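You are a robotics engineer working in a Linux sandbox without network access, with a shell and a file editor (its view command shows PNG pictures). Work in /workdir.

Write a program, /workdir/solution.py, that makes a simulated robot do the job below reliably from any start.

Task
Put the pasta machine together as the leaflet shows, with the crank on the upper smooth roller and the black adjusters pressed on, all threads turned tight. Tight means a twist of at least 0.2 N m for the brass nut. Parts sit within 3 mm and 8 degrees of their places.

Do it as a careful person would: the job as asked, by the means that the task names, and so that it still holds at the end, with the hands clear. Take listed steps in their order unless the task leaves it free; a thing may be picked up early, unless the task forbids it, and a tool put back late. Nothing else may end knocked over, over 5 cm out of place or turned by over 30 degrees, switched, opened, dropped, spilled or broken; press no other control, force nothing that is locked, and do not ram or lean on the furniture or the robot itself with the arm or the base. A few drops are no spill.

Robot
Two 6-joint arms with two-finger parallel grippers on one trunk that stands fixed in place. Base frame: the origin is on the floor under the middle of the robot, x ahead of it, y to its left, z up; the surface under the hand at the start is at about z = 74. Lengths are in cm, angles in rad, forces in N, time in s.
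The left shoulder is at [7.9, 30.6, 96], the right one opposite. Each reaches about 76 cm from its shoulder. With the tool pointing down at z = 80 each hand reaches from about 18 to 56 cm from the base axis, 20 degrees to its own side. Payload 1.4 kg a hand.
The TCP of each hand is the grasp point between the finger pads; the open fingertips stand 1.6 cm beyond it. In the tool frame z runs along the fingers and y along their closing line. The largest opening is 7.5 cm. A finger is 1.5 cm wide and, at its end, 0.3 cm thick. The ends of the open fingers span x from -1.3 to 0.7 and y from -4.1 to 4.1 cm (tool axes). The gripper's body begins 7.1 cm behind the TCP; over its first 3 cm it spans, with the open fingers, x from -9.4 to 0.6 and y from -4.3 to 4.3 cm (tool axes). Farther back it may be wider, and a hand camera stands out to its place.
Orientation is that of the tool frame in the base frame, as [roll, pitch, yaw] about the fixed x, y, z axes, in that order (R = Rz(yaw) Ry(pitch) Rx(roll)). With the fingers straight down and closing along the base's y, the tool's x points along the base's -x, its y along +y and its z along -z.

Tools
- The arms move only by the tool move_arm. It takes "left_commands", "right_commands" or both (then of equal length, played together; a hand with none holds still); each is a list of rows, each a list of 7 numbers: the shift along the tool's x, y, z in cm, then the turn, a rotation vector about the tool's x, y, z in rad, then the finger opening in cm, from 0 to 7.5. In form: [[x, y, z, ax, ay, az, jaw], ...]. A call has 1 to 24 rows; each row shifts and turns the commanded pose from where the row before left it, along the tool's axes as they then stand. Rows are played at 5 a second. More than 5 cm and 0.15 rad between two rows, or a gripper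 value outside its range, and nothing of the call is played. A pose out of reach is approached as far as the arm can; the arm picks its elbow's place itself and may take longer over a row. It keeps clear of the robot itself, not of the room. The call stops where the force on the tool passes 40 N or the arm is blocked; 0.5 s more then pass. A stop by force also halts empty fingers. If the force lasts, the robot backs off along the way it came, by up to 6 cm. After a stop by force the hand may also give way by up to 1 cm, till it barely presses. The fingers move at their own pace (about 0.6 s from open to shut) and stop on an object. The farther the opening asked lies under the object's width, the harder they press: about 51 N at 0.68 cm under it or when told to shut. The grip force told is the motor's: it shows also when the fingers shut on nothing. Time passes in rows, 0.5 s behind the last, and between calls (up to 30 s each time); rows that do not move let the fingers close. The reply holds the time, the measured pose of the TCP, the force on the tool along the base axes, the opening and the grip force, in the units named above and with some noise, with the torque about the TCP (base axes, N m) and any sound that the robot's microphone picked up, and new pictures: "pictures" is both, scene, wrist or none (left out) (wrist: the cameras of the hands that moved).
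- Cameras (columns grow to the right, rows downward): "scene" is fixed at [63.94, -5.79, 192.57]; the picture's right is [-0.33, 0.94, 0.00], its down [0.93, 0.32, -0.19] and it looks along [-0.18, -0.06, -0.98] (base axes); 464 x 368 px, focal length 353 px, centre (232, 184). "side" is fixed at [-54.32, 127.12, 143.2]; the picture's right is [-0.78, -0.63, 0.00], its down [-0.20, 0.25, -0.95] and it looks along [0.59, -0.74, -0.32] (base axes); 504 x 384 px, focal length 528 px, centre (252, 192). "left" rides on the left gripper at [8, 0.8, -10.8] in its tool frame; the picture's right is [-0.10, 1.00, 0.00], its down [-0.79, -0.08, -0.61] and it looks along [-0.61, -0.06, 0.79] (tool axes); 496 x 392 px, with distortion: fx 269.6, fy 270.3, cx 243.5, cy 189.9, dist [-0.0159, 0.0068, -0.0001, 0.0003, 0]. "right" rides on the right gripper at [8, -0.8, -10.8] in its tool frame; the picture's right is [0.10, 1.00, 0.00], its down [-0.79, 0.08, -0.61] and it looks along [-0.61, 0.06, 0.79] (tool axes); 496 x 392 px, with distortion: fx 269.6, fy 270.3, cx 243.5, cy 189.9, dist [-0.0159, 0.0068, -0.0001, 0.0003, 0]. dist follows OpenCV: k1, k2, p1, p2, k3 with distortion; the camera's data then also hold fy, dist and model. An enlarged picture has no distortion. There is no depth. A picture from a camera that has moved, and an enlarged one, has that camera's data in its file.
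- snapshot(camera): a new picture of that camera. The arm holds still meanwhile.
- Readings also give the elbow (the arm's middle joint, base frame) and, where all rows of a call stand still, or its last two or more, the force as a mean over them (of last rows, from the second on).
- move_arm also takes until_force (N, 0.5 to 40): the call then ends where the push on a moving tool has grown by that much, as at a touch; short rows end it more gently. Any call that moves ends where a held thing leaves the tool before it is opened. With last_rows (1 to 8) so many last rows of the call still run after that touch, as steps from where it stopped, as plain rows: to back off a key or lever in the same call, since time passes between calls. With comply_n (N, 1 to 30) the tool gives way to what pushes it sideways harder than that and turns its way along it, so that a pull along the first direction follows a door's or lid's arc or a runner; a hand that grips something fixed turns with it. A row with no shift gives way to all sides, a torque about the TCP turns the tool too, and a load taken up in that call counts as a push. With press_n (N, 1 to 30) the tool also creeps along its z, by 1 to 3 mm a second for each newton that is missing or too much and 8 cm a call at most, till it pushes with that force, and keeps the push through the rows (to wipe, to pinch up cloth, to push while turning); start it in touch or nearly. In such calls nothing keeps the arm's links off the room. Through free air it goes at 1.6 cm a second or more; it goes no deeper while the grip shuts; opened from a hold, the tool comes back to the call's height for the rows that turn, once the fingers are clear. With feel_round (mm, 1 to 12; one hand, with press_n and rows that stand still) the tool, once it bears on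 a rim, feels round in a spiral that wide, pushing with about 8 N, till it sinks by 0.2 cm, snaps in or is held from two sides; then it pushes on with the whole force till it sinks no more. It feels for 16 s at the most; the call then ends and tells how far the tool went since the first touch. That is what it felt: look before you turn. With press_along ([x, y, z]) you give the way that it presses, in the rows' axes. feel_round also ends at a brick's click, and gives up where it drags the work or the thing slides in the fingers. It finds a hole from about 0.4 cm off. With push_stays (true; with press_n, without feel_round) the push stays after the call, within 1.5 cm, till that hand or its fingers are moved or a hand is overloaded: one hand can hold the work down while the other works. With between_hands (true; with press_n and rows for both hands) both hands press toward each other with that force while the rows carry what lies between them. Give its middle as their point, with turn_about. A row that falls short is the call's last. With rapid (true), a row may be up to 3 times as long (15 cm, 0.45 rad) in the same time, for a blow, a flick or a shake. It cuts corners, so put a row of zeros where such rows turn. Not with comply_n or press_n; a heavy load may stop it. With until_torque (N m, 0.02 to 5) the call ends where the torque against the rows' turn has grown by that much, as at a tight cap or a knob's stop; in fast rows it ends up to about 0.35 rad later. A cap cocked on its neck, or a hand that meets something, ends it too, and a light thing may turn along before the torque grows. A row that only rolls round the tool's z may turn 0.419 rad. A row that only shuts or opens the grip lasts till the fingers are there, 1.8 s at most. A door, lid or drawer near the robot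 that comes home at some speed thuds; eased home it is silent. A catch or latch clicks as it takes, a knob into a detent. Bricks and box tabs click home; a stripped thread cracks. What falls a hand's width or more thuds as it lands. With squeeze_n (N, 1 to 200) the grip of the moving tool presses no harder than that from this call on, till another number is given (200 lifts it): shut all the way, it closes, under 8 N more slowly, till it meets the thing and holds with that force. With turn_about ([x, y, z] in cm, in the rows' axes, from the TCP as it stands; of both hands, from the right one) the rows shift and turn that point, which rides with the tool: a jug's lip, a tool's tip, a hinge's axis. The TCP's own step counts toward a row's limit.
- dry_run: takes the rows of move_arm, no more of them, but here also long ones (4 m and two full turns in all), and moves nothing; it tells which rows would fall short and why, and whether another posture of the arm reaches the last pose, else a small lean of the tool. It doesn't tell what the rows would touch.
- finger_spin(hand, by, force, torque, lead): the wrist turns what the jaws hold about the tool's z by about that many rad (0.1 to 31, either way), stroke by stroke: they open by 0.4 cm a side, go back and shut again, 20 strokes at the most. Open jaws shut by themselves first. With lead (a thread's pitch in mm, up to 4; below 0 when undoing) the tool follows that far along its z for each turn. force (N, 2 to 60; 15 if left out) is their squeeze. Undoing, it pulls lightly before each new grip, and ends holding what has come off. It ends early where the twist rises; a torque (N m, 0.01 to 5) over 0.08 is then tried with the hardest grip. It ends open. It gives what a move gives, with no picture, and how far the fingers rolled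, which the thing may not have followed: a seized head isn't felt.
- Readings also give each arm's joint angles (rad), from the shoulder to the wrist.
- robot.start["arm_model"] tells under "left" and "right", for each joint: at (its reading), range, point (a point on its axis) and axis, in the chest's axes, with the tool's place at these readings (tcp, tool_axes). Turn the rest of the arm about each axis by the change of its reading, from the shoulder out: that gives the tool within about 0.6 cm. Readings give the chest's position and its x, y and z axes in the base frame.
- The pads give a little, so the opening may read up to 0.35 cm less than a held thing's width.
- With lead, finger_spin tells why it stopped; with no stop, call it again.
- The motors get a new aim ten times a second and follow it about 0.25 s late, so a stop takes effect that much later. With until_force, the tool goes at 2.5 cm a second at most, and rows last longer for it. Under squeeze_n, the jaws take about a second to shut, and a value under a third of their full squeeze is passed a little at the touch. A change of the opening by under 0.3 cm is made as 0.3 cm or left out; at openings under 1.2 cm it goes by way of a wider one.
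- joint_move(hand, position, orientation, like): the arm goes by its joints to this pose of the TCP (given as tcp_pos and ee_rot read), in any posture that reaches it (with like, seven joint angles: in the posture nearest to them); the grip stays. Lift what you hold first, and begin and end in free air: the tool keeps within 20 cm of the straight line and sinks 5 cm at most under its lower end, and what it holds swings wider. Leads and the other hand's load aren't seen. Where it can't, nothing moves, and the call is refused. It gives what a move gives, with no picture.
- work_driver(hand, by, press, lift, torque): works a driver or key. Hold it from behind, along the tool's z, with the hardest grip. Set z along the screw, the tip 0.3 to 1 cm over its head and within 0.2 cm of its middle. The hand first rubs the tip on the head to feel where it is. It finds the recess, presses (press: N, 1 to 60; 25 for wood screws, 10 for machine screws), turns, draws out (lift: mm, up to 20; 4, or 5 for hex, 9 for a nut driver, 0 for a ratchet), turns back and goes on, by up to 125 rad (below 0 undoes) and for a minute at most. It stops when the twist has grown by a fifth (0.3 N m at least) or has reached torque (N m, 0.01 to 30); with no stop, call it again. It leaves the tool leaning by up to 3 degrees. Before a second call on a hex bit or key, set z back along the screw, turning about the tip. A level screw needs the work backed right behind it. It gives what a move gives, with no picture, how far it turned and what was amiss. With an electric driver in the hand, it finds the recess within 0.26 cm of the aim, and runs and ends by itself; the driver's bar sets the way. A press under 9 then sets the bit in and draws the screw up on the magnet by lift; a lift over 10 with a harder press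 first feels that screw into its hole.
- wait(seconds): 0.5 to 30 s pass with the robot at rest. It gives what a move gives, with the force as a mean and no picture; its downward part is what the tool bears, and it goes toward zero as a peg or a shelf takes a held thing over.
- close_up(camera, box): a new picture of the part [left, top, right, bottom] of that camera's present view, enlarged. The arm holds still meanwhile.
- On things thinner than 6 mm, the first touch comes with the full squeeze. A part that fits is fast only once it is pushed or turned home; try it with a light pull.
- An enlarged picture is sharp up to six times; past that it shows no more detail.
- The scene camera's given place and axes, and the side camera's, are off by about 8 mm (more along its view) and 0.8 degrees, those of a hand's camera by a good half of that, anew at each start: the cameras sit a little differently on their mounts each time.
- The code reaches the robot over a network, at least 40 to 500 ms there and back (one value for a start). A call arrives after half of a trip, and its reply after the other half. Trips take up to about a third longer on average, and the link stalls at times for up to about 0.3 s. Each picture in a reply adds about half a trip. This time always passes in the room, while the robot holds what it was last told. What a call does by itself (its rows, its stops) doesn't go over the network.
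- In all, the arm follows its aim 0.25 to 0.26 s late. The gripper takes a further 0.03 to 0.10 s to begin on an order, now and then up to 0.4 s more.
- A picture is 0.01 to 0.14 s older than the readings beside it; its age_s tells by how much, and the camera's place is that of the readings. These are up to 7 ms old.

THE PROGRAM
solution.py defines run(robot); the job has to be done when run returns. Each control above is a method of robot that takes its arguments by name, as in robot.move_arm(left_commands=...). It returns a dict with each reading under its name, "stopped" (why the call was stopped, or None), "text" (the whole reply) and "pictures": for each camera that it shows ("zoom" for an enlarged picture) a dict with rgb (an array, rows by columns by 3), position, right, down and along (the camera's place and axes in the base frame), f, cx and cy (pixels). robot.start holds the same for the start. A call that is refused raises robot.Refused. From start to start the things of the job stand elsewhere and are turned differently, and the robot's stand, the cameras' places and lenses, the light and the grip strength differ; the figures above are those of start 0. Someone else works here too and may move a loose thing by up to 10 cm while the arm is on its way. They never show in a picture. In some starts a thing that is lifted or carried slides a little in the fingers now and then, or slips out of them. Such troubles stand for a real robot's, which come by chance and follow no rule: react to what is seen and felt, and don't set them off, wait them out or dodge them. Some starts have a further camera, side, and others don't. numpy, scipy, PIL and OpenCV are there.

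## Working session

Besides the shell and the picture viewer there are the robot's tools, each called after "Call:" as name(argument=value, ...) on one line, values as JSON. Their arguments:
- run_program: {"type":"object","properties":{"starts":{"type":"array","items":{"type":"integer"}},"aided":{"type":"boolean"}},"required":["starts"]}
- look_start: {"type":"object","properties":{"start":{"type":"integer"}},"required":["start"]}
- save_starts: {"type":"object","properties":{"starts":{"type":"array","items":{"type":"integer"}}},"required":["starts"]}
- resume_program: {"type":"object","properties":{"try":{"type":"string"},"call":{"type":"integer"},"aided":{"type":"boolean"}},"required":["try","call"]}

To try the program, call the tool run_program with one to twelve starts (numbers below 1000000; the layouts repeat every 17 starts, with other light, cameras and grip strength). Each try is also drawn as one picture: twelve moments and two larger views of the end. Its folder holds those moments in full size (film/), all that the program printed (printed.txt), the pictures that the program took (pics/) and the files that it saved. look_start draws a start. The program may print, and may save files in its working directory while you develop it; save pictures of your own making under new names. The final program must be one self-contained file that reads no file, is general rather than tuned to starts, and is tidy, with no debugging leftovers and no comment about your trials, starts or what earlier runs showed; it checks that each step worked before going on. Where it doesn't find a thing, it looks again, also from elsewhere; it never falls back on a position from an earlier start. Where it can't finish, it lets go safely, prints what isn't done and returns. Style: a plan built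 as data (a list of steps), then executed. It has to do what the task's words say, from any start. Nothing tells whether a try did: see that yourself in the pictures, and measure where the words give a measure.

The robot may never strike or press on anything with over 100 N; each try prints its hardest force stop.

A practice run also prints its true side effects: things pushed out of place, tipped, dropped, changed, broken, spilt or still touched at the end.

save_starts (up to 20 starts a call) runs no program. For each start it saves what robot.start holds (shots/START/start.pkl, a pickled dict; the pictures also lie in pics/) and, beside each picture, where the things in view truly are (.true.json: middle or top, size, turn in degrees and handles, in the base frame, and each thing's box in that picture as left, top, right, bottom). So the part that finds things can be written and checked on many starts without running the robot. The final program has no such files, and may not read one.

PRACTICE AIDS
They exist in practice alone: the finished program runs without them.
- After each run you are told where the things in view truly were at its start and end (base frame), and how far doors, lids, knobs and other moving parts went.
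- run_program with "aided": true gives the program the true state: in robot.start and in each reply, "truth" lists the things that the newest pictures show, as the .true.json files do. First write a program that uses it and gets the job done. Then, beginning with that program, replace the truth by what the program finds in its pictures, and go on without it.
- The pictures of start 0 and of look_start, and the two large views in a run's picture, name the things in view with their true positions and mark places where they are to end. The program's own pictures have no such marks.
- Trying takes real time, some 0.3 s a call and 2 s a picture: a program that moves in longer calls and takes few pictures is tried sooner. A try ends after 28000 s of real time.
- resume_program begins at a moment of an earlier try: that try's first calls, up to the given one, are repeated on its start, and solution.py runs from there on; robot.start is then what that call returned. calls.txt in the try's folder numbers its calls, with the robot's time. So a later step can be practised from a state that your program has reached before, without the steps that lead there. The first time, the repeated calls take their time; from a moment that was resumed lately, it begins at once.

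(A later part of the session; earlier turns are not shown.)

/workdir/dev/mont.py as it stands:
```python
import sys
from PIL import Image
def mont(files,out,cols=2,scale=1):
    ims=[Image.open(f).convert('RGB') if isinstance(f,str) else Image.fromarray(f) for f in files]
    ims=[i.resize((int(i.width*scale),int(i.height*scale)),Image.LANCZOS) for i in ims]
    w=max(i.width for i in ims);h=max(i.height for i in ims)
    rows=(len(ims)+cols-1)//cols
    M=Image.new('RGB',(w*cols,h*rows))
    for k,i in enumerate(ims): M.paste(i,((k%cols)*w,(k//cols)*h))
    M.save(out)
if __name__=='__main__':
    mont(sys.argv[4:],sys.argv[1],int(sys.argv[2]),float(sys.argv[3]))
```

```bash
cd /workdir; cat src/n_job.py src/g_kinds.py src/f_find.py; cat dev/trace.py
```

```text
# ---------------------------------------------------------------- getting the table ready

def look_over_table(world, choice=0):
    clear_the_view(world, choice)
    world.survey()


def learn_arms(world):
    for arm in world.arms.values():
        calibrate(world, arm, 6)


def use(world, arm):
    """Gets the other arm out of the way."""
    park(world, world.other(arm))
    return arm


def set_aside(world, thing):
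    """Moves a loose part to a free spot within easy reach."""
    for _ in range(4):
        chain = plan_move(world, thing, None)
        if chain is None:
            raise Trouble(f"no hand can get at the {thing.kind.name}")
        start, column, spot = chain[0]
        arm, T, grip = start.choice(column)
        if pick(world, use(world, arm), thing, T, grip):
            return put_down(world, arm, spot.choice(column)[1])
    raise Trouble(f"no grip works for the {thing.kind.name}")


def swept_by(world, T):
    """The patch of table over which the base slides to this pose."""
    plate = BASE.shape.hulls[0]
    return np.vstack([apply(between(world.machine, T, s), plate) for s in (0, 0.5, 1)])


def in_the_way(world, T, things):
    patch = cv2.convexHull(swept_by(world, T)[:, :2].astype(np.float32))
    depth = lambda t: max(cv2.pointPolygonTest(patch, p[:2].tolist(), True) for p in apply(t.T, t.shape.outline))
    return [t for t in things if depth(t) > -1.6]


def rod_reach(world, T):
    """How far the farther rod is from the shoulder on its side."""
    rods = apply(T, [(-ROD, 0, 0), (ROD, 0, 0)])[:, :2]
    return max(np.linalg.norm(rods - arm.kin.root[:2], axis=1).min() for arm in world.arms.values())


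def choose_berth(world):
    """A place for the base where a hand can stand straight over each rod, with little in the way."""
    racks, parts = [t for t in world.loose() if not t.kind.grips], [t for t in world.loose() if t.kind.grips]
    floor = Floor(world, [(t.shape, t.T) for t in racks])
    facing = math.copysign(QUARTER, heading(world.machine))
    places = [pose((x, y, world.level), rot(EZ * (facing + a * DEG))) for x in range(37, 47, 2) for y in np.arange(-9, 10, 1.5) for a in (-12, -6, 0, 6, 12)]

    def price(T):
        room = floor.room(apply(T, BASE.shape.outline)).min()
        return (20 * len(in_the_way(world, T, racks)) + len(in_the_way(world, T, parts)) + 6 / (room + 0.1)
                + 0.6 * max(0, rod_reach(world, T) - 41) + 0.05 * abs(wrap(heading(T) - facing)) / DEG)

    return min((T for T in places if rod_reach(world, T) < 44.5), key=price)


def slide_base(world):
    """Takes the base by its two rods and slides it to its berth."""
    base = Thing(Sighting(BASE, world.machine, None, 1.0))
    ends = [Station(world, base, T, way=(0, 0, 0.1)) for T in (world.machine, world.berth)]
    obstacles = [world.obstacles(), Solids([(BASE.shape, world.berth)])]
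    holds = {}
    for h, arm in enumerate(world.arms.values()):
        own = np.array([apply(world.machine, g.T[:3, 3])[1] * arm.kin.side < world.machine[1, 3] * arm.kin.side for g in BASE.grips])
        for end, solids in zip(ends, obstacles):
            end.check(solids, [(h, 0, g) for g in np.flatnonzero(own & np.isfinite(end.costs[h, 0]))])
        costs = np.where(own, ends[0].costs[h, 0] + ends[1].costs[h, 0], np.inf)
        if not np.isfinite(costs.min()):
            raise Trouble(f"the {arm.hand} hand cannot get at the base")
        holds[arm] = BASE.grips[costs.argmin()].T
    for arm, hold in holds.items():
        travel(world, arm, world.machine @ hold @ shift(z=-STAND_OFF), 3.5, rest=2)
        look_at_machine(world, arm)
        arm.reach(world.machine @ hold, 0.3, tries=2)
    for arm in holds:
        close_fingers(arm, 0.8)
        if arm.width < 0.3:
            raise Trouble(f"the {arm.hand} hand missed its rod")
    rods = {arm: apply(inv(arm.tool), apply(world.machine @ hold, (0, 0, 0))) for arm, hold in holds.items()}
    holds = {arm: inv(world.machine) @ arm.tool for arm in holds}
    now, pull = world.machine, dict.fromkeys(holds, 0.0)
    for _ in range(4):
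        count = math.ceil(gap(now, world.berth)[0] / 0.7 + 12 * gap(now, world.berth)[1]) + 2
        rows = {}
        for arm, hold in holds.items():
            path = arm.kin.solve(np.array([between(now, world.berth, (k + 1) / count) @ hold for k in range(count)]))[0]
            pull[arm] += 2.5
            way = (world.berth @ hold - now @ hold)[:3, 3]
            rows[arm] = arm.rows(arm.aims(path, pull[arm] * way / max(1.0, np.linalg.norm(way)))[0])
        play_together(rows)
        now = pose_from_pair([apply(hold, rods[arm]) for arm, hold in holds.items()], [apply(arm.tool, rods[arm]) for arm in holds], world.level)
        trace("slide", now[:3, 3], heading(now) / DEG, [arm.reply[arm.hand + "_wrist_force"] for arm in holds])
        if gap(now, world.berth)[0] < 0.8 and gap(now, world.berth)[1] < 3 * DEG:
            break
    world.calibration.machine = now
    world.calibration.loosen(0.6, 2)
    for arm in holds:
        arm.relax()
    for arm in holds:
        let_go(world, arm, 3.5)
    world.berth = None


def pose_from_pair(own, found, level):
    """The pose on the table that takes two points of a body to where they were found."""
    angle = lambda pair: math.atan2(*(pair[1] - pair[0])[1::-1])
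    R = rot(EZ * (angle(found) - angle(own)))
    return pose((*(np.mean(found, 0) - R @ np.mean(own, 0))[:2], level), R)


def bring_base_near(world):
    for _ in range(3):
        if rod_reach(world, world.machine) < 45:
            return
        world.berth = choose_berth(world)
        trace("berth", world.berth[:3, 3], heading(world.berth) / DEG)
        for thing in in_the_way(world, world.berth, [t for t in world.loose() if t.kind.grips]):
            set_aside(world, thing)
        checkpoint(world, "cleared")
        slide_base(world)
        look_over_table(world)
    raise Trouble("the base does not come within reach")
# ---------------------------------------------------------------- kinds of things: how they rest and how they are gripped

class Rest:
    """One way of lying on the table, and how far a thing may depart from it when it lies on a rack."""

    def __init__(self, shape, R=np.eye(4), turns=2 * math.pi, lift=0.0, slack=0.08, tilt=(0.4, 0.4), usable=True):
        self.down = shift(z=-apply(R, shape.corners)[:, 2].min()) @ R
        self.T, self.turns, self.slack, self.tilt, self.usable = moved(self.down, (0, 0, lift)), turns, slack, tilt, usable

    def spread(self, T, sideways, yaw=10.0):
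        return spread((sideways, sideways, self.slack), (*self.tilt, yaw), T @ inv(self.T))


class Grip:
    """A tool pose in a part's frame. A poor grip serves only to bring the part to a handier place."""

    def __init__(self, T, width, cost, poor, settled):
        self.T, self.width, self.cost, self.poor, self.settled = T, width, cost, poor, settled
        self.slack = 0.8 if poor else 1.3


def grips(point, closing, width, pitches, backs, approach=-EZ, cost=0.0, poor=False, skews=(0,)):
    """Grips that close on a point: tipped about the closing line, held back along the fingers, skewed about the approach."""
    found = []
    for across, pitch, back, askew in itertools.product((closing, -closing), pitches, backs, skews):
        square = pose(point, np.array([np.cross(across, approach), across, approach]).T)
        reach = turn(EY, -pitch * DEG) @ shift(z=-back)
        price = cost + 3 * poor + 2 * (back - backs[0]) + abs(askew) / 10
        found.append(Grip(square @ turn(EZ, askew * DEG) @ reach, width, price, poor, square @ reach))
    return found


class Kind:
    def __init__(self, name, shape, girth, rests, grips=(), axis=EZ, order=1, weight=0.2, sure=0.65):
        self.name, self.shape, self.girth, self.grips, self.weight, self.sure = name, shape, girth, grips, weight, sure
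        self.rests = [Rest(shape, **rest) for rest in rests]
        self.twins = np.array([turn(axis, k * 2 * math.pi / order) for k in range(order)])

    def rest_of(self, T):
        return max(self.rests, key=lambda rest: (rest.T @ self.twins)[:, 2, :3].dot(T[2, :3]).max())

    def twin_nearest(self, T, reference):
        """Of the poses in which the thing looks the same, the one most like the reference."""
        poses = T @ self.twins
        return poses[np.einsum("nij,ij->n", poses[:, :3, :3], reference[:3, :3]).argmax()]


HALF, QUARTER, ROUND = math.pi, math.pi / 2, 72
TIPS = (-56, -50, -42, -33, -22, -11, 0, 11, 22, 33, 42, 50, 56)

ROD = 8.3
BASE = Kind("base", base_shape(), 3.0, [{}], [g for x in (-ROD, ROD) for a in range(0, 180, 15)
                                             for g in grips((x, 0, 5.8), rot(EZ * a * DEG) @ EX, 2.0, (42, 50), (0.3,))])
FRAME = Kind("side frame", frame_shape(), 1.0,
             [dict(turns=HALF, lift=0.7, slack=0.3, tilt=(0.7, 1.5), usable=False)],
             grips((0, 0, 7.8), EX, 1.4, TIPS, (0.0, 0.8)), order=2, weight=3.0)
RIBBED, SMOOTH = (Kind(name + " roller", roller_shape(name == "ribbed"), 1.0, [dict(lift=0.8, slack=0.7, tilt=(0.1, 2))],
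                       grips((0, 0, 0), EY, 2.6, TIPS[2:-2], (0.4, 0.8))
                       + [g for x in (-6, -3, 0, 3, 6) for g in grips((x, 0, 0), EY, 2.6, (-42, -20, 0, 20, 42), (0.7, 1.3), cost=abs(x) / 2, poor=True)],
                       EX, ROUND, weight=3.0, sure=0.55) for name in ("ribbed", "smooth"))
BLOCK = Kind("slide block", block_shape(), 0.6, [dict(turns=HALF)],
             grips((0, 0, 1.6), EX, 2.4, TIPS, (0.8, 1.15))
             + grips((0, 0, 1.6), EX, 2.4, (50, 56, 60), (1.3,), poor=True, skews=(-25, -12, 0, 12, 25))
             + grips((0, 0, 1.6), EY, 1.9, (0, 22, 42, 50, 56, 60), (1.0, 1.3), poor=True, skews=(-25, -12, 0, 12, 25)), order=2, weight=0.05)
BAR = Kind("top bar", bar_shape(), 0.6, [dict(lift=0.6, slack=0.7, tilt=(8, 3))],
           grips((0, 0, 0.7), EX, 1.6, TIPS, (0.9, 1.2)) + grips((0, -2, 0.7), EX, 1.6, TIPS, (0.9, 1.2), cost=1)
           + grips((0, 1.6, 0.7), EX, 1.6, TIPS, (0.9, 1.2), cost=1)
           + [g for a in range(-45, 46, 15) for g in grips((0, 3.5, 1.8), rot(EZ * a * DEG) @ EY, 0.6, TIPS, (1.2,), cost=abs(a) / 20, poor=True)],
           weight=1.0)
NUT = Kind("brass nut", nut_shape(), 0.7, [dict(turns=0)], grips((0, 0, 1.35), EX, 2.44, TIPS, (0.8, 1.15)), order=ROUND)
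GUARD = Kind("gear guard", guard_shape(), 1.2, [{}],
             grips((-0.85, 0, 10.0), EX, 0.94, TIPS, (0.9, 1.2)) + grips((-0.85, 0, 10.0), EY, 5.0, TIPS, (0.9, 1.2), cost=0.5), weight=1.0)
ADJUSTER = Kind("adjuster", adjuster_shape(), 0.6, [dict(R=turn(EY, QUARTER), tilt=(0.4, 6)), dict(turns=0)],
                grips((0, 0, 2.7), EX, 2.3, (0, *range(-135, -29, 15), *range(30, 136, 15)), (0.3, 0.8, 1.1)), order=ROUND, weight=0.1)
CRANK = Kind("crank", crank_shape(), 0.7, [dict(R=turn(EX, QUARTER))],
             grips((5.6, 0, -5.5), EZ, 2.0, TIPS[2:-2], (0.8, 1.0), approach=-EY), weight=0.8, sure=0.6)
ROLLER_RACK = Kind("roller rack", roller_rack_shape(), 2.5, [dict(turns=HALF)])
FRAME_RACK = Kind("frame rack", frame_rack_shape(), 1.0, [dict(turns=HALF)])
BAR_RACK = Kind("bar rack", bar_rack_shape(), 0.5, [dict(turns=HALF)])
KIT = {GUARD: 1, FRAME: 2, RIBBED: 2, SMOOTH: 2, BAR: 2, CRANK: 1, BLOCK: 4, NUT: 2, ADJUSTER: 2, ROLLER_RACK: 1, FRAME_RACK: 1, BAR_RACK: 1}
# ---------------------------------------------------------------- finding things by paint and edges

def stitch(whole, tiles):
    """One large picture from enlarged tiles, each brought to the brightness of the whole."""
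    zoom = tiles[0]["f"] / whole["f"]
    size = tuple(int(n * zoom) for n in whole["rgb"].shape[1::-1])
    cx, cy = whole["cx"] * zoom, whole["cy"] * zoom
    grow = np.array([[zoom, 0, (zoom - 1) / 2], [0, zoom, (zoom - 1) / 2]])
    coarse = cv2.warpAffine(whole["rgb"], grow, size, flags=cv2.INTER_CUBIC)
    out = coarse.copy()
    for tile in tiles:
        place = np.array([[1, 0, cx - tile["cx"]], [0, 1, cy - tile["cy"]]])
        under = cv2.warpAffine(coarse, place, tile["rgb"].shape[1::-1], flags=cv2.WARP_INVERSE_MAP)
        gain = np.median((under[::4, ::4] + 1.0) / (tile["rgb"][::4, ::4] + 1.0), axis=(0, 1))
        cv2.warpAffine(np.clip(tile["rgb"] * gain, 0, 255).astype(np.uint8), place, size, out, cv2.INTER_LINEAR, cv2.BORDER_TRANSPARENT)
    return dict(tiles[0], rgb=out, cx=cx, cy=cy)


def add_paints(view, level, white=0.5):
    """Gives the view one map for each paint, judged against the colour that the table has near each pixel."""
    shrink = max(2.0, view.size[0] / 200)
    small = np.log(cv2.resize(view.rgb, None, fx=1 / shrink, fy=1 / shrink, interpolation=cv2.INTER_AREA).astype(np.float32) + 4)
    hue = small[..., ::2] - small[..., 1:2]
    green = hue[(hue.max(2) < -0.03) & (hue.sum(2) < -0.18) & (small[..., 1] > 3.2)]
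    typical = np.median(green, 0) if len(green) > 50 else np.array([-0.2, -0.16])
    weight = cv2.erode((np.linalg.norm(hue - typical, axis=2) < 0.11).astype(np.float32), np.ones((3, 3)))
    sigma = min(40.0, 4.5 * view.scale(view.on_level(view.size / 2, level)) / shrink)
    for _ in range(2):
        overall = (small * weight[..., None]).sum((0, 1)) / max(weight.sum(), 1)
        field = cv2.GaussianBlur((small - overall) * weight[..., None], (0, 0), sigma)
        field = overall + field / (cv2.GaussianBlur(weight, (0, 0), sigma)[..., None] + 1e-3)
        rest = small - field
        weight = ((np.linalg.norm(rest[..., ::2] - rest[..., 1:2], axis=2) < 0.1) & (np.abs(rest[..., 1]) < 0.3)).astype(np.float32)
    r, g, b = (np.log(cv2.GaussianBlur(view.rgb[..., k].astype(np.float32), (0, 0), 1.0) + 4)
               - cv2.resize(np.ascontiguousarray(field[..., k], np.float32), tuple(view.size)) for k in range(3))
    light, red, blue = (r + g + b) / 3, r - g, b - g
    rise = lambda x, low, high: np.clip((x - low) / (high - low), 0, 1)
    near = lambda x, y, radius: rise(np.hypot(red - x, blue - y), 1.5 * radius, 0.7 * radius)
    neutral, glare = near(0.2, 0.16, 0.13), rise(view.rgb.min(2).astype(np.float32), 235, 250)
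    view.paints = np.zeros((7, *light.shape), np.uint8)
    view.paints[TABLE] = 255 * near(0, 0, 0.1)
    view.paints[STEEL] = 255 * np.maximum(neutral * rise(light, -0.25, 0.15), glare)
    view.paints[WHITE] = 255 * np.maximum(neutral * rise(light, white - 0.15, white + 0.15), glare)
    view.paints[BLACK] = 255 * near(0.2, 0.18, 0.16) * rise(light, 0.05, -0.3)
    view.paints[BRASS] = 255 * rise(red, 0.1, 0.2) * rise(red, 0.7, 0.55) * rise(blue, -0.05, -0.2)
    view.paints[RED] = 255 * rise(red, 0.55, 0.72)
    view.paints[WOOD] = 255 * near(0.42, 0.04, 0.14)
    return view


def paint_match(view, shape, T, shifts=((0, 0),), blockers=None):
    """Share of the shape's spots that show their paint, for each pixel shift."""
    points, paints = apply(T, shape.spots), shape.paints
    weights = 1 / np.sqrt(np.bincount(paints)[paints])
    whole = weights.sum()
    if blockers is not None:
        shown = ~blockers.hidden(view.T[:3, 3], points) & view.inside(view.project(points), 0)
        points, paints, weights = points[shown], paints[shown], weights[shown]
    x, y = np.moveaxis(np.clip(np.round(view.project(points)[:, None] + shifts), 0, view.size - 1).astype(int), 2, 0)
    return weights @ view.paints[paints[:, None], y, x] / 255 / max(weights.sum(), 0.5 * whole)


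class Sighting:
    """A pose at which a picture seems to show a thing of some kind."""

    def __init__(self, kind, T, cov, score):
        self.kind, self.T, self.cov, self.score = kind, T, cov, score
        self.centre = apply(T, kind.shape.centre)


def reversed_pose(T, centre):
    return nudge(T, np.array([0, 0, 0, 0, 0, math.pi]), centre)


def locate(view, shape, T, cov, centre, others, widely=True):
    """The best fit of one shape among others that may hide it, given a prior round T."""
    hiding, bodies = [Body(s, P, matched=False) for s, P in others], []
    for start in [T] + (scatter(view, shape, T, cov, centre, others) if widely else []):
        body = Body(shape, Unknown(T, cov, centre))
        body.where.T = start
        fit([(view, None)], [body] + hiding, (9, 6, 4, 3, 2) if start is T else (5, 4, 3, 2))
        bodies.append(body)
    return max(bodies, key=lambda body: body.support - 0.003 * body.where.strain)


def judge(view, kind, T, cov, others, widely=False):
    """Fits one thing into a view, starting at T, and rates how well edges and paint agree."""
    shape = kind.shape
    middle = apply(T, shape.centre)
    part = view.crop(middle, 1.4 * shape.radius + 1.5 + 1.5 * widely, max(14.0 + 12 * widely, 90 / shape.radius))
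    near = [(s, P) for s, P in others if np.linalg.norm(apply(P, s.centre) - middle) < s.radius + shape.radius + 12]
    body = locate(part, shape, T, cov, middle, near, widely)
    paint = paint_match(part, shape, body.T, blockers=Solids(near))[0]
    shown = body.seen / max(1, len(part.visible(shape, body.T, Solids([(shape, body.T)]))))
    score = body.support * min(1.0, 0.2 + paint) * min(1.0, 0.5 + shown) - 0.002 * body.where.strain
    return Sighting(kind, body.T, body.where.cov, score)


def sweep(view, kind, rests, middle, level, reach):
    """The likeliest poses round a point over all headings and ways of resting, best first."""
    shape = kind.shape
    part = view.crop(middle, shape.radius * 1.2 + reach, max(3.0, min(12.0, 40 / shape.radius)))
    scale, found = part.scale(middle), []
    blur = 3 if shape.radius * scale > 30 else 2
    for number, rest in rests:
        count = max(1, round(rest.turns * min(10.0, shape.radius * scale / (1.4 * blur))))
        for yaw in np.arange(count) * rest.turns / count:
            T = turn(EZ, yaw) @ rest.T
            centre = apply(T, shape.centre) + (0, 0, level)
            T = moved(T, part.on_level(part.project(middle), centre[2]) - centre + (0, 0, level))
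            edges = shape.contour(apply(inv(T), part.T[:3, 3]))
            edges = edges[np.linspace(0, len(edges) - 1, 90).astype(int)]
            shifts, score = part.slide(*part.normals(apply(T, edges[:, :3]), edges[:, 3:] @ T[:3, :3].T), int(reach * scale) + blur, blur)
            score = score * (0.2 + paint_match(part, shape, T, shifts))
            k = score.argmax()
            step = part.on_level(part.project(middle) + shifts[k], centre[2]) - part.on_level(part.project(middle), centre[2])
            found.append((score[k], number, yaw, moved(T, step)))
    found.sort(key=lambda item: -item[0])
    kept = []
    for item in found:
        if all(item[1] != other[1] or abs(wrap(item[2] - other[2])) > 0.4 for other in kept) and item[0] > 0.75 * found[0][0]:
            kept.append(item)
    return [(score, number, T) for score, number, _, T in kept]


def erase(view, placed):
    """Takes the paints of known things out of a view, so that nothing else is made of them."""
    for shape, T in placed:
        covered = cv2.dilate(view.mask([(shape, T)]).astype(np.uint8), np.ones((3, 3))) > 0
        for paint in {*shape.paints, *([WHITE] if STEEL in shape.paints else [])}:
            view.paints[paint][covered] = 0


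def search(view, kind, level, others, wanted, allowed, on_table, every_rest=False):
    """Up to `wanted` sightings of a kind among the pixels that `allowed` marks."""
    shape = kind.shape
    shrink = max(1.0, view.scale(view.on_level(view.size / 2, level)) / 5)
    small = lambda image: cv2.resize(image, None, fx=1 / shrink, fy=1 / shrink, interpolation=cv2.INTER_AREA)
    grown = lambda mask: cv2.dilate(small(mask.astype(np.uint8) * 255), np.ones((3, 3))) > 0
    paint = small(view.paints[shape.paints[0]]) / 255 * small(allowed.astype(np.uint8))
    paint[grown(view.mask((s, T) for s, T in others if s.paints[0] != WOOD))] = 0
    rests = list(enumerate(kind.rests if every_rest else kind.rests[:1]))
    found = []
    for _ in range(2 * wanted + 8):
        density = cv2.GaussianBlur(paint, (0, 0), 4 * kind.girth)
        y, x = np.unravel_index(density.argmax(), density.shape)
        if density[y, x] < 0.22 or sum(s.score > 0.7 for s in found) >= wanted:
            break
        middle = view.on_level((np.array([x, y]) + 0.5) * shrink, level + apply(kind.rests[0].T, shape.centre)[2])
        around = others + [(shape, s.T) for s in found if s.score > 0.6]
        guesses = [g for g in sweep(view, kind, rests, middle, level, max(1.2, 0.85 * shape.radius))[:2 + len(rests)] if g[0] > 0.3]
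        tries = [judge(view, kind, T, kind.rests[n].spread(T, 1.5), around) for _, n, T in guesses]
        best = max(tries, key=lambda s: s.score, default=None)
        if best is not None and kind.rests[0].turns > 4:
            back = reversed_pose(best.T, best.centre)
            best = max(best, judge(view, kind, back, kind.rests[0].spread(back, 1.0), around), key=lambda s: s.score)
        cv2.circle(paint, (int(x), int(y)), round(5 * max(1.5, 0.4 * shape.radius)), 0, -1)
        if best is not None and best.score > 0.4 and on_table(best.centre):
            found.append(best)
            if best.score > 0.6:
                paint[grown(view.mask([(shape, best.T)]))] = 0
    kept = []
    for sighting in sorted(found, key=lambda s: -s.score):
        taken = Solids([(s, T) for s, T in others if s.paints[0] != WOOD] + [(shape, s.T) for s in kept])
        if np.mean(taken.distance(apply(sighting.T, shape.spots)) < 0) < 0.3:
            kept.append(sighting)
    return kept[:wanted]
import pickle, sys, os, traceback
np.set_printoptions(precision=2,suppress=True,linewidth=200)
cv2.setNumThreads(1)
_LOG=open('log.txt','w',buffering=1); _REC=open('rec.pkl','wb'); _T0=time.time(); _N=[0,0,0.0]
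def trace(*a): print('c%d p%d t%.0f'%tuple(_N),*a,file=_LOG)
def record(*a): pickle.dump(a,_REC); _REC.flush()
class Counted:
    def __init__(s,r): s.r=r; s.start=r.start; s.Refused=r.Refused
    def __getattr__(s,n):
        def call(**k):
            _N[0]+=1; out=getattr(s.r,n)(**k); _N[1]+=bool(out.get('pictures')); _N[2]=out.get('time',_N[2])
            odd=[l for l in out.get('text','').split('\n') if l and not l.startswith(('time','left_','right_','chest','stops so','left joints','right joints','picture','zoom','camera'))]
            if odd and n!='close_up' and n!='snapshot': trace('TEXT',odd,repr(out.get('heard')))
            return out
        return call
def _names():
    d={id(v):k for k,v in globals().items() if isinstance(v,(type,Kind,Shape)) and getattr(v,'__module__',__name__)==__name__}
    d.update({id(v.shape):k+'.shape' for k,v in globals().items() if isinstance(v,Kind)}); return d
def checkpoint(world,tag):
    names=_names()
    class P(pickle.Pickler):
        def persistent_id(s,o): return 'ROBOT' if o is world.robot else names.get(id(o))
        def reducer_override(s,o):
            return (getattr,(type(o),'__new__')) if False else NotImplemented
    with open('state_%d.pkl'%_N[0],'wb') as f: P(f,protocol=1).dump(world)
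    trace('CHECKPOINT',tag,'real %.0f cpu %.0f'%(time.time()-_T0,time.process_time()))
def restore(robot,f):
    class U(pickle.Unpickler):
        def persistent_load(s,n): return robot if n=='ROBOT' else eval(n)
    return U(open(f,'rb')).load()
def run(robot):
    try: main(Counted(robot))
    except Exception: trace(traceback.format_exc()); print('CRASH')
    trace('END real %.0f cpu %.0f'%(time.time()-_T0,time.process_time()))
def snap(tag,view,bodies):
    os.makedirs('ov',exist_ok=True); im=view.rgb[:,:,::-1].copy(); bl=Solids((b.shape,b.T) for b in bodies)
    for b in bodies:
        if b.matched:
            e=view.visible(b.shape,b.T,bl,250)
            for p in view.project(apply(b.T,e[:,:3])): cv2.circle(im,(int(p[0]*8),int(p[1]*8)),5,(255,255,0),-1,cv2.LINE_AA,3)
    cv2.imwrite('ov/%04d_%s.jpg'%(_N[0],tag.replace(' ','_')),im)
    names=_names()
    pickle.dump(dict(rgb=cv2.imencode('.jpg',view.rgb,[cv2.IMWRITE_JPEG_QUALITY,96,cv2.IMWRITE_JPEG_SAMPLING_FACTOR,cv2.IMWRITE_JPEG_SAMPLING_FACTOR_444])[1],f=view.f,c=view.c,size=view.size,T=view.T,
        bodies=[(names.get(id(b.shape)) or b.shape.solid_list,b.T,b.matched) for b in bodies]),open('ov/%04d_%s.pkl'%(_N[0],tag.replace(' ','_')),'wb'))
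def record_view(v):
    w=copy.copy(v); w.maps={}; w.paints=None; d=dict(w.__dict__); d['rgb']=cv2.imencode('.jpg',v.rgb,[cv2.IMWRITE_JPEG_QUALITY,97,cv2.IMWRITE_JPEG_SAMPLING_FACTOR,cv2.IMWRITE_JPEG_SAMPLING_FACTOR_444])[1]
    pickle.dump(d,open('view_%d.pkl'%_N[0],'wb'))
```

```bash
cd /workdir; cat src/h_calib.py src/d_parts.py; cat dev/lib.py dev/build.py dev/log.sh
```

```text
# ---------------------------------------------------------------- what the readings get wrong

STIFFNESS = np.array([80.0, 80.0, 80.0, 12.0, 10.0, 10.0])
PLAY_TORQUE = np.array([0.25, 0.25, 0.25, 0.08, 0.08, 0.08])


def skew(v):
    return np.cross(np.eye(3), v)


class Calibration:
    """Kalman filter for the machine's pose, the cameras' mounts and each joint's offset, play and flex."""

    SCENE, MACHINE = slice(0, 6), slice(6, 12)
    TERMS = ("offset", "mount", "play", "flex", "drift")
    DRIFT = np.array([0.8, 1.0, 1.0, 1.5, 1.5, 1.5]) * 1e-3

    def __init__(self, level):
        self.machine = shift(z=level)
        self.x = np.zeros(12 + 12 * len(self.TERMS))
        sd = np.zeros(len(self.x))
        sd[self.SCENE] = (0.8, 0.8, 1.6, DEG, DEG, DEG)
        sd[self.MACHINE] = (3, 3, 0.3, 0.05 * DEG, 0.05 * DEG, 6 * DEG)
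        self.at = {(hand, term): slice(12 + 6 * (len(self.TERMS) * i + k), 18 + 6 * (len(self.TERMS) * i + k))
                   for i, hand in enumerate(HANDS) for k, term in enumerate(self.TERMS)}
        for hand in HANDS:
            sd[self.at[hand, "offset"]] = 0.025
            sd[self.at[hand, "mount"]] = (0.35, 0.35, 0.45, 0.4 * DEG, 0.4 * DEG, 0.4 * DEG)
            self.x[self.at[hand, "play"]] = np.array([2.5, 1.5, 1.0, 1.0, 2.0, 1.0]) * 1e-3
            sd[self.at[hand, "play"]] = 1.2e-3
            self.x[self.at[hand, "flex"]] = np.array([0.4, 0.7, 0.5, 3.0, 1.5, 1.5]) * 1e-3
            sd[self.at[hand, "flex"]] = np.array([0.3, 0.3, 0.3, 1.5, 1.5, 1.5]) * 1e-3
            sd[self.at[hand, "drift"]] = self.DRIFT
        self.P = np.diag(sd ** 2)
        self.posture = dict.fromkeys(HANDS, np.zeros(6))

    @property
    def level(self):
        return self.machine[2, 3]

    def error(self, hand, torque):
        """True joint angles less the read ones."""
        term = lambda name: self.x[self.at[hand, name]]
        return term("offset") + term("drift") - term("play") * np.tanh(torque / PLAY_TORQUE) - term("flex") * torque

    def mount(self, hand, stated):
        return nudge(stated, self.x[self.at[hand, "mount"]])

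    def scene(self, stated):
        return nudge(stated, self.x[self.SCENE])

    def loosen(self, sideways, degrees):
        """The machine may have moved on the table."""
        self.P[self.MACHINE, self.MACHINE] += spread((sideways, sideways, 0), (0, 0, degrees))

    def move_on(self, hand, q):
        """Errors that belong to one posture fade as the arm leaves it."""
        keep = math.exp(-np.linalg.norm(q - self.posture[hand]) / 0.8)
        at = self.at[hand, "drift"]
        self.x[at] *= keep
        self.P[at] *= keep
        self.P[:, at] *= keep
        self.P[at, at] += np.diag((1 - keep ** 2) * self.DRIFT ** 2)
        self.posture[hand] = q

    def against_machine(self, camera):
        H = np.zeros((6, len(self.x)))
        H[:, self.MACHINE] = -np.eye(6)
        H[:3, 9:12] = skew(camera[:3, 3] - self.machine[:3, 3])
        return H

    def scene_rows(self, camera):
        """How the camera's pose against the machine depends on the state, and the noise on it."""
        H = self.against_machine(camera)
        H[:, self.SCENE] = np.eye(6)
        return H, spread(0.03, 0.01)

    def hand_rows(self, hand, kin, q, torque, camera):
        H, J = self.against_machine(camera), kin.jacobian(q, camera[:3, 3])
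        H[:, self.at[hand, "offset"]] = H[:, self.at[hand, "drift"]] = J
        H[:, self.at[hand, "play"]] = -J * np.tanh(torque / PLAY_TORQUE)
        H[:, self.at[hand, "flex"]] = -J * torque
        H[:, self.at[hand, "mount"]] = np.kron(np.eye(2), kin.forward(q)[:3, :3])
        return H, J @ J.T * 0.4e-3 ** 2 + spread(0.012, 0.04)

    def expect(self, rows):
        H, noise = rows
        return H @ self.P @ H.T + noise

    def doubt(self, arm):
        """How far off, in cm, the machine may lie from where the arm's camera expects it."""
        S = self.expect(self.hand_rows(arm.hand, arm.kin, arm.q, arm.torque, arm.camera))
        A = np.hstack([-np.eye(3), skew(self.machine[:3, 3] - arm.camera[:3, 3])])
        return math.sqrt(np.linalg.eigvalsh(A @ S @ A.T).max())

    def absorb(self, rows, camera):
        """Takes in the result of a fit whose camera started from expect(rows)."""
        S = self.expect(rows)
        K = np.linalg.solve(S, rows[0] @ self.P).T
        self.x += K @ camera.offset
        self.P -= K @ (S - camera.cov) @ K.T
        self.P = (self.P + self.P.T) / 2
        self.machine = nudge(self.machine, self.x[self.MACHINE])
        self.x[self.MACHINE] = 0
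# ---------------------------------------------------------------- the parts of the kit

def base_shape(plate=1.2, ease=0.08, rod=8.3, rod_r=0.39, rod_top=13.2, gauge=1.03, ridge=1.82, half=0.24, length=6.0,
               outer=-13.2, end_y=6.16, end_a=-13.46, end_b=-9.76, label_x=4.5, label_a=-7.14, label_b=-5.34):
    """Origin on the table midway between the rods; x toward the crank, y toward the smooth rollers."""
    s = Shape(0.3).box((-14 + ease, 10.4 - ease), (-7.5 + ease, 7.5 - ease), (ease, plate - ease), sides=False, soft=True)
    s.prism(2, [(-label_x, label_a), (label_x, label_a), (label_x, label_b), (-label_x, label_b)], plate, plate, (False, True), False)
    rails = [((outer - half, outer + half), (-length, length))]
    for side in (-1, 1):
        s.rod(2, (side * rod, 0), plate, rod_top, rod_r, (False, False)).hole(2, (side * rod, 0), rod_top, rod_r - 0.08)
        rails.append(((end_a, end_b), (side * end_y - half, side * end_y + half)))
        rails += [((side * rod + off - half, side * rod + off + half), (-length, length)) for off in (-gauge, gauge)]
    for x, y in rails:
        s.box(x, y, (plate, ridge), caps=(False, True), sides=False)
    return s.tint(STEEL, (-11.5, -6, -2, 2, 6), (-4, 0, 6.5), plate).finish()


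def frame_shape(thick=0.7, wide=6.6, tall=9.6, slot=3.5, gapw=0.65, floor=3.7, pin=5.7, pin_r=0.3, pin_top=10.2, bore=0.44):
    """Origin at the middle of the lower edge; x across the plate."""
    outline = [(-wide, 0), (wide, 0), (wide, tall)]
    for y in (slot, -slot):
        outline += [(y + gapw, tall), (y + gapw, floor), (y - gapw, floor), (y - gapw, tall)]
    s = Shape(0.2).prism(0, outline + [(-wide, tall)], -thick, thick).hole(2, (0, 0), tall, bore)
    s.block((-thick, thick), (-wide, wide), (0, floor)).block((-thick, thick), (gapw - slot, slot - gapw), (0, tall))
    for side in (-1, 1):
        s.block((-thick, thick), (side * (slot + gapw), side * wide), (0, tall))
        s.rod(2, (0, side * pin), tall, pin_top, pin_r, (False, True))
    return s.tint(RED, 0, (-5, -1.8, 1.8, 5), (3, 6, 9)).finish()


def roller_shape(ribbed, body=7.5, radius=1.25, bevel=0.2, axle=0.58, tip=11.2, gear_a=-10.08, gear_b=-9.25, gear_r=1.3):
    """Origin at the middle of the drum; x toward the plain end."""
    s = Shape(0.2).rod(0, (0, 0), -body, body, radius, bevel=bevel)
    s.rod(0, (0, 0), body, tip, axle, (False, True)).rod(0, (0, 0), gear_b, -body, axle, (False, False))
    s.rod(0, (0, 0), gear_a, gear_b, gear_r, (False, False), False).hole(0, (0, 0), gear_a, axle - 0.04, -1)
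    for level, sign in ((gear_a + 0.08, -1), (gear_b, 1)):
        s.circle(0, (0, 0), level, gear_r - 0.1, (0, sign), (1, 0.5 * sign), soft=True)
    s.tint(BRASS if ribbed else STEEL, (-6, -3.6, -1.2, 1.2, 3.6, 6), (-0.4, 0.4)).tint(STEEL, (-8.3, 8.5, 10))
    return s.tint(BLACK, -9.7, (-0.7, 0, 0.7), (-0.5, 0.5)).finish()


def block_shape(long=1.2, inner=0.73, waist=0.6, wide=0.94, tall=1.91, under=1.0, foot=0.71):
    """Origin under the middle; x across the frame that it straddles."""
    half = [(long, -wide), (long, wide), (inner, wide), (inner, waist)]
    half += [(-x, y) for x, y in half[:1:-1]]
    outline = half + [(-x, -y) for x, y in half]
    s = Shape(0.08).prism(2, outline, under, tall, (False, True), False)
    s.box((-foot, foot), (-waist, waist), (0, under), caps=(True, False)).block((-long, long), (-waist, waist), (under, tall))
    for side in (-1, 1):
        x = sorted((side * inner, side * long))
        s.box(x, (-wide, wide), (under, tall), caps=(False, False))
        s.line((side * long, -wide, under), (side * long, wide, under), side * EX, -EZ)
    return s.tint(WHITE, (-0.8, 0, 0.8), (-0.3, 0.3), tall).finish()


def bar_shape(wide=0.785, long=6.58, low=0.02, thick=1.18, pin=3.5, pin_r=0.33, pin_top=2.17, bore=0.43, eye=5.7, eye_r=0.35):
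    """Origin under the middle hole; the adjuster's pin stands toward +y."""
    s = Shape(0.12).box((-wide, wide), (-long, long), (low, thick)).rod(2, (0, pin), thick, pin_top, pin_r, (False, True))
    for y, radius in ((-eye, eye_r), (0, bore), (eye, eye_r)):
        s.hole(2, (0, y), thick, radius).hole(2, (0, y), 0, radius, -1)
    return s.tint(STEEL, (-0.3, 0.3), (-4.6, -3, -1.3, 1.3, 2.5, 4.6), 0.9).finish()


def nut_shape(neck=0.8, neck_r=0.8, radius=1.22, tall=1.9, bore=0.42):
    s = Shape(0.08).rod(2, (0, 0), 0, neck, neck_r, (True, False)).rod(2, (0, 0), neck, tall, radius)
    return s.hole(2, (0, 0), tall, bore).hole(2, (0, 0), 0, bore, -1).tint(BRASS, (-0.6, 0.6), (-0.6, 0.6), 1.5).finish()


def guard_shape(deep=1.6, wide=5.8, tall=9.0, wall=0.3, grip_a=-1.32, grip_b=-0.38, grip_y=2.5, top=10.8):
    """Origin under the middle; open toward +x."""
    s = Shape(0.2).prism(2, [(-deep, -wide), (deep, -wide), (deep, wide), (-deep, wide)], 0, tall, (False, True))
    s.line((-deep, -wide, 0), (-deep, wide, 0), -EX, -EX)
    s.block((-deep, wall - deep), (-wide, wide), (0, tall)).block((-deep, deep), (-wide, wide), (tall - wall, tall))
    for side in (-1, 1):
        s.block((-deep, deep), (side * (wide - wall), side * wide), (0, tall))
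        s.line((-deep, side * wide, 0), (deep, side * wide, 0), side * EY, side * EY)
    return s.box((grip_a, grip_b), (-grip_y, grip_y), (tall, top)).tint(RED, -1.4, (-5, 0, 5), (2, 5)).tint(RED, (-1, 1), (-5, 0, 5), 8.8).finish()


def adjuster_shape(stem=2.0, stem_r=0.75, radius=1.15, tall=3.4):
    """Origin at the mouth of the socket; z toward the knob."""
    s = Shape(0.08).rod(2, (0, 0), 0, stem, stem_r, (True, False)).rod(2, (0, 0), stem, tall, radius)
    return s.tint(BLACK, 0, 0, (0.4, 1.2)).tint(BLACK, (-0.5, 0.5), (-0.5, 0.5), 2.8).finish()


def crank_shape(hub=3.2, hub_r=0.95, bore=0.65, seam=2.1, arm=2.7, arm_w=0.6, throw=5.5, over=6.25, grip_r=1.0, end=8.0):
    """Origin at the mouth of the socket; x along the axle, the arm toward -z."""
    s = Shape(0.12).rod(0, (0, 0), 0, hub, hub_r).hole(0, (0, 0), 0, bore, -1).circle(0, (0, 0), seam, hub_r, (1, 0))
    s.box((arm, hub), (-arm_w, arm_w), (-over, -0.8))
    s.tint(STEEL, (0.6, 1.6, 2.6)).tint(STEEL, 2.95, 0, (-2, -4)).tint(WOOD, (4, 5.5, 7), 0, -throw)
    return s.rod(0, (0, -throw), hub, end, grip_r, bevel=0.2).finish()


def roller_rack_shape(inner=7.7, outer=9.05, long=11.25, floor=0.6, wall=2.0, lug=3.0):
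    s = Shape(0.3).block((-inner, inner), (-long, long), (0, floor))
    for side in (-1, 1):
        x = sorted((side * inner, side * outer))
        s.box(x, (-long, long), (0, wall), sides=False, soft=True).line((-inner, side * long, floor), (inner, side * long, floor), EZ, side * EY)
        for y in (-9.75, -3.25, 3.25, 9.75):
            s.block(x, (y - 1.4, y - 0.65), (wall, lug)).block(x, (y + 0.65, y + 1.4), (wall, lug))
    return s.tint(WOOD, (-8.4, -4, 4, 8.4), (-6.5, 0, 6.5), 1).finish()


def frame_rack_shape(wide=6.5, long=6.25, floor=0.8, rib=1.6):
    s = Shape(0.3).box((-wide, wide), (-long, long), (0, floor), sides=False, soft=True)
    for x in (-4.55, -2.45, 2.45, 4.55):
        s.block((x - 0.25, x + 0.25), (-long, long), (floor, rib))
    return s.tint(WOOD, (-5.7, -1, 1, 5.7), (-5, 0, 5), floor).finish()


def bar_rack_shape(wide=5.0, inner=3.6, outer=4.8, tall=1.2, web=0.8, web_top=0.6):
    s = Shape(0.2).box((-web, web), (-inner, inner), (0, web_top), caps=(False, True), sides=False)
    s.box((-wide, wide), (-outer, -inner), (0, tall)).box((-wide, wide), (inner, outer), (0, tall))
    return s.tint(WOOD, (-4, -2, 0, 2, 4), (-4.2, 4.2), 1).tint(WOOD, 0, (-2, 0, 2), 0.5).finish()
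import glob,pickle,json,sys,os
for _f in sorted(glob.glob('/workdir/src/*.py')):
    exec(compile(open(_f).read(),_f,'exec'),globals())
np.set_printoptions(precision=3,suppress=True,linewidth=170)
from mont import mont
from PIL import Image
def start(s): return pickle.load(open(f'/workdir/shots/{s}/start.pkl','rb'))
def truth(s):
    T={}
    for f in glob.glob(f'/workdir/shots/{s%17}/pics/*.true.json'):
        for t in json.load(open(f))['things']: T[(t['name'],tuple(t['centre']))]=t
    return [T[k] for k in sorted(T)]
def loadpic(f):
    d=json.load(open(f[:-4]+'.json')); d['rgb']=np.array(Image.open(f).convert('RGB')); return d
def overlay(v,bodies,scale=2,crop=None,gain=1.0):
    im=cv2.resize(np.clip(v.rgb*float(gain),0,255).astype(np.uint8),None,fx=scale,fy=scale,interpolation=cv2.INTER_CUBIC)
    bl=Solids((b.shape,b.T) for b in bodies)
    for b in bodies:
        if not b.matched: continue
        e=v.visible(b.shape,b.T,bl,most=3000)
        for p in (v.project(apply(b.T,e[:,:3]))+.5)*scale-.5:
            cv2.circle(im,(int(p[0]*8),int(p[1]*8)),8,(0,255,255),-1,cv2.LINE_AA,3)
    return im
def rectify(v,T,xr,yr,ppc=40,gain=1.0,grid=1):
    """plane z=0 of T; x to the right, y up"""
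    xs=np.arange(xr[0],xr[1],1/ppc); ys=np.arange(yr[1],yr[0],-1/ppc)
    P=np.stack([*np.meshgrid(xs,ys),np.zeros((len(ys),len(xs)))],-1)
    im=cv2.remap(np.clip(v.rgb*float(gain),0,255).astype(np.uint8),v.project(apply(T,P)).astype(np.float32),None,cv2.INTER_CUBIC)
    o=im.copy()
    for x in np.arange(math.ceil(xr[0]),xr[1],grid):
        u=int(round((x-xr[0])*ppc)); cv2.line(o,(u,0),(u,im.shape[0]),(0,255,255),1); cv2.putText(im,'%g'%x,(u+2,12),0,.4,(255,255,0))
    for y in np.arange(math.ceil(yr[0]),yr[1],grid):
        u=int(round((yr[1]-y)*ppc)); cv2.line(o,(0,u),(im.shape[1],u),(0,255,255),1); cv2.putText(im,'%g'%y,(2,u-2),0,.4,(255,255,0))
    return cv2.addWeighted(im,.75,o,.25,0)
def save(im,f='/tmp/a.png'): Image.fromarray(im).save(f)
import inspect
from scipy.spatial import cKDTree
pz=lambda x,y,z,a: pose((x,y,z),rot(EZ*a*DEG))
def coarse(v,bodies,reach=130,blur=5,rolls=(-4,-2,0,2,4),depths=(-1.5,0,1.5),top=5,sd=(1,3)):
    T0=v.T; c=[]; bl=Solids((b.shape,b.T) for b in bodies)
    for ro in rolls:
        for dz in depths:
            v.T=T0@pose((0,0,dz),rot(EZ*ro*DEG)); P=[];N=[]
            for b in bodies:
                e=v.visible(b.shape,b.T,bl,150); p,n=v.normals(apply(b.T,e[:,:3]),e[:,3:]@b.T[:3,:3].T); P.append(p);N.append(n)
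            sh,sc=v.slide(np.vstack(P),np.vstack(N),reach,blur); k=sc.argmax(); m=np.vstack(P).mean(0)
            a,b_=unit(v.rays(m)),unit(v.rays(m+sh[k])); c.append((sc[k],nudge(v.T,np.r_[0,0,0,np.cross(b_,a)])))
    best=None
    for s,T in sorted(c,key=lambda x:-x[0])[:top]:
        v.T=T; cam=Unknown(T0,spread(*sd)); cam.T=T; fit([(v,cam)],bodies,(12,8,6,4,3,3,2)); su=np.mean([b.support for b in bodies])
        if best is None or su>best[0]: best=(su,cam)
    v.T=best[1].T; return best
def dimfit(make,items,free=None,fixed=(),iters=8,sd=0.3,init={},**kw):
    """items: (view,cam,T)"""
    th={k:p.default for k,p in inspect.signature(make).parameters.items() if isinstance(p.default,float)}; th.update(init)
    free=[k for k in (free or th) if k not in fixed]; th0=dict(th)
    for it in range(iters):
        S=make(**th,**kw); SS=[make(**{**th,k:th[k]+1e-4},**kw) for k in free]; n=len(free); N=n+6*len(items)
        H=np.zeros((N,N)); g=np.zeros(N); H[:n,:n]=np.eye(n)/sd**2; g[:n]=-np.array([th[k]-th0[k] for k in free])/sd**2
        reach=[10,8,8,6,5,4,3,3,3,3,3,3][it]
        for i,(v,cam,T) in enumerate(items):
            b=Body(S,T); e=v.visible(S,T,Solids([(S,T)]),2000); eye=apply(inv(T),v.T[:3,3])
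            r,c,J=edge_rows(v,cam,b,e,reach,[cam]); px,nr=v.normals(apply(T,e[:,:3]),e[:,3:]@T[:3,:3].T)
            A=np.zeros((len(e),N)); A[:,n+6*i:n+6*i+6]=J
            for j,S2 in enumerate(SS):
                c2=S2.contour(eye); d,ix=cKDTree(c2).query(e); A[:,j]=((v.project(apply(T,c2[ix,:3]))-px)*nr).sum(1)/1e-4*(d<1e-3)
            w=c/(1+(r/(reach*.5))**2)**2/4; H+=A.T@(A*w[:,None]); g+=A.T@(w*r); s=slice(n+6*i,n+6*i+6); H[s,s]+=cam.info; g[s]-=cam.info@cam.offset
        st=np.linalg.solve(H,g); cov=np.linalg.inv(H)
        for j,k in enumerate(free): th[k]+=st[j]
        for i,(v,cam,T) in enumerate(items): cam.T=nudge(cam.T,st[n+6*i:n+6*i+6],cam.pivot); v.T=cam.T
    print(make.__name__,', '.join('%s=%.2f(%.0f)'%(k,th[k],100*cov[j,j]**.5) for j,k in enumerate(free)))
    return make(**th,**kw)
def true_pose(t):
    """part origin pose from a truth entry (tilt ignored)"""
    T=pz(*t['centre'],t['yaw']); n=t['name']
    if 'base' in n: return T@shift(1.8,0,-6.6)
    if 'roller' in n: return T@shift(-.55)
    return T@shift(0,0,-t['size'][2]/2)
def trace(*a): print(*a)
def record(*a): pass
def recs(d,kind=None):
    out=[]
    with open(d+'/rec.pkl','rb') as f:
        while True:
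            try: out.append(pickle.load(f))
            except Exception: break
    return [r[1:] for r in out if r[0]==kind] if kind else out
def restore(robot,f):
    class U(pickle.Unpickler):
        def persistent_load(s,n): return robot if n=='ROBOT' else eval(n)
    return U(open(f,'rb')).load()
def checkpoint(*a): pass
def sview(s,paints=True):
    pic,tl=pickle.load(open(glob.glob(f'/workdir/runs/01[12]_start{s}/tiles.pkl')[0],'rb'))
    v=View(stitch(pic,[z for _,z in tl]),pickle.load(open(f'/workdir/dev/data/cam{s}.pkl','rb')))
    return add_paints(v,74) if paints else v
def snap(*a): pass
def record_view(*a): pass
def loadsnap(f):
    d=pickle.load(open(f,'rb')); v=View.__new__(View); v.rgb=cv2.imdecode(d['rgb'],1); v.f,v.c,v.size,v.T=d['f'],d['c'],d['size'],d['T']; v.stated=v.T; v.maps={}; v.paints=None
    def sh(n):
        if isinstance(n,str): return eval(n)
        s=Shape(); s.solid_list=n; return s.finish()
    return v,[Body(sh(n),T,matched=m) for n,T,m in d['bodies']]
#!/usr/bin/env python3
"""build.py [extra files...]: concatenates src/*.py (+extras) into solution.py"""
import sys,glob
fs=sorted(glob.glob('/workdir/src/*.py'))+sys.argv[1:]
open('/workdir/solution.py','w').write('\n\n\n'.join(open(f).read().strip('\n') for f in fs)+'\n')
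#!/bin/bash
# log.sh [grep -v pattern] [n dirs]
cd /workdir/runs; for d in $(ls -d * | tail -${2:-1}); do echo == $d; grep -Ev "${1:- survey }" $d/log.txt | sed -E 's/ p[0-9]+ t/ t/; s/np.float64//g; s/  +/ /g; s/\[ /[/g; s/ \]/]/g; s/(^|[^0-9])0\.([0-9])/\1.\2/g' | cut -c1-220; done
```

View /workdir/start0/pics/000_side.png

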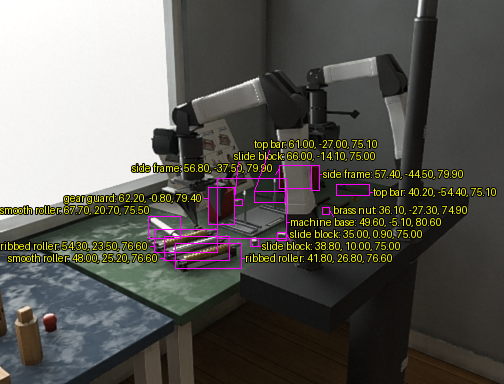

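```bash
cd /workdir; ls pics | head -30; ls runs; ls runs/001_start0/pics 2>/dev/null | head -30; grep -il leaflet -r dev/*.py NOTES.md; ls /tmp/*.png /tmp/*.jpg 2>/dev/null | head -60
```

```text
002_start0
003_start1
005_start2
006_start2
007_start2
008_start2
009_start2
010_start2
011_start17
011_start18
011_start19
011_start20
011_start21
011_start22
011_start23
011_start24
011_start25
012_start26
012_start27
012_start28
012_start29
012_start30
012_start31
012_start32
012_start33
013_start19
013_start21
013_start29
014_start21
015_start21
016_start21
017_start20
017_start29
018_start20
019_start20
020_start20
021_start20
022_start20
023_start20
024_start20
025_start20
026_start20
027_start20
028_start20
029_start20
030_start20
031_start20
032_start20
033_start20
034_start20
035_start20
NOTES.md
/tmp/a.png
/tmp/b.png
/tmp/c.png
/tmp/m.png
```

```bash
cd /workdir; for d in runs/002_start0 runs/003_start1 runs/005_start2; do echo $d; ls $d $d/pics | head -40 | tr '\n' ' '; echo; done; ls shots/0 shots/0/pics
```

```text
runs/002_start0
runs/002_start0: calls.txt film film.png pics printed.txt solution.py  runs/002_start0/pics: 000_left.json 000_left.png 000_right.json 000_right.png 000_scene.json 000_scene.png 000_side.json 000_side.png 001_zoom.json 001_zoom.png 002_zoom.json 002_zoom.png 003_zoom.json 003_zoom.png 004_zoom.json 004_zoom.png 005_zoom.json 005_zoom.png 006_zoom.json 006_zoom.png 007_zoom.json 007_zoom.png 008_zoom.json 008_zoom.png 
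runs/003_start1
runs/003_start1: calls.txt film film.png pics printed.txt solution.py  runs/003_start1/pics: 000_left.json 000_left.png 000_right.json 000_right.png 000_scene.json 000_scene.png 000_side.json 000_side.png 001_zoom.json 001_zoom.png 002_zoom.json 002_zoom.png 003_zoom.json 003_zoom.png 004_zoom.json 004_zoom.png 005_zoom.json 005_zoom.png 006_zoom.json 006_zoom.png 007_zoom.json 007_zoom.png 008_zoom.json 008_zoom.png 009_zoom.json 009_zoom.png 
runs/005_start2
runs/005_start2: film film.png pics printed.txt solution.py  runs/005_start2/pics: 000_left.json 000_left.png 000_right.json 000_right.png 000_scene.json 000_scene.png 000_side.json 000_side.png 
shots/0:
pics
start.pkl

shots/0/pics:
000_left.json
000_left.png
000_left.true.json
000_right.json
000_right.png
000_right.true.json
000_scene.json
000_scene.png
000_scene.true.json
000_side.json
000_side.png
000_side.true.json
```

```bash
cd /workdir; python3 dev/mont.py /tmp/m.png 3 1 runs/002_start0/pics/00[1-8]_zoom.png runs/003_start1/pics/001_zoom.png; python3 dev/mont.py /tmp/b.png 3 1 runs/003_start1/pics/00[1-9]_zoom.png
```

```text
(no output)
```

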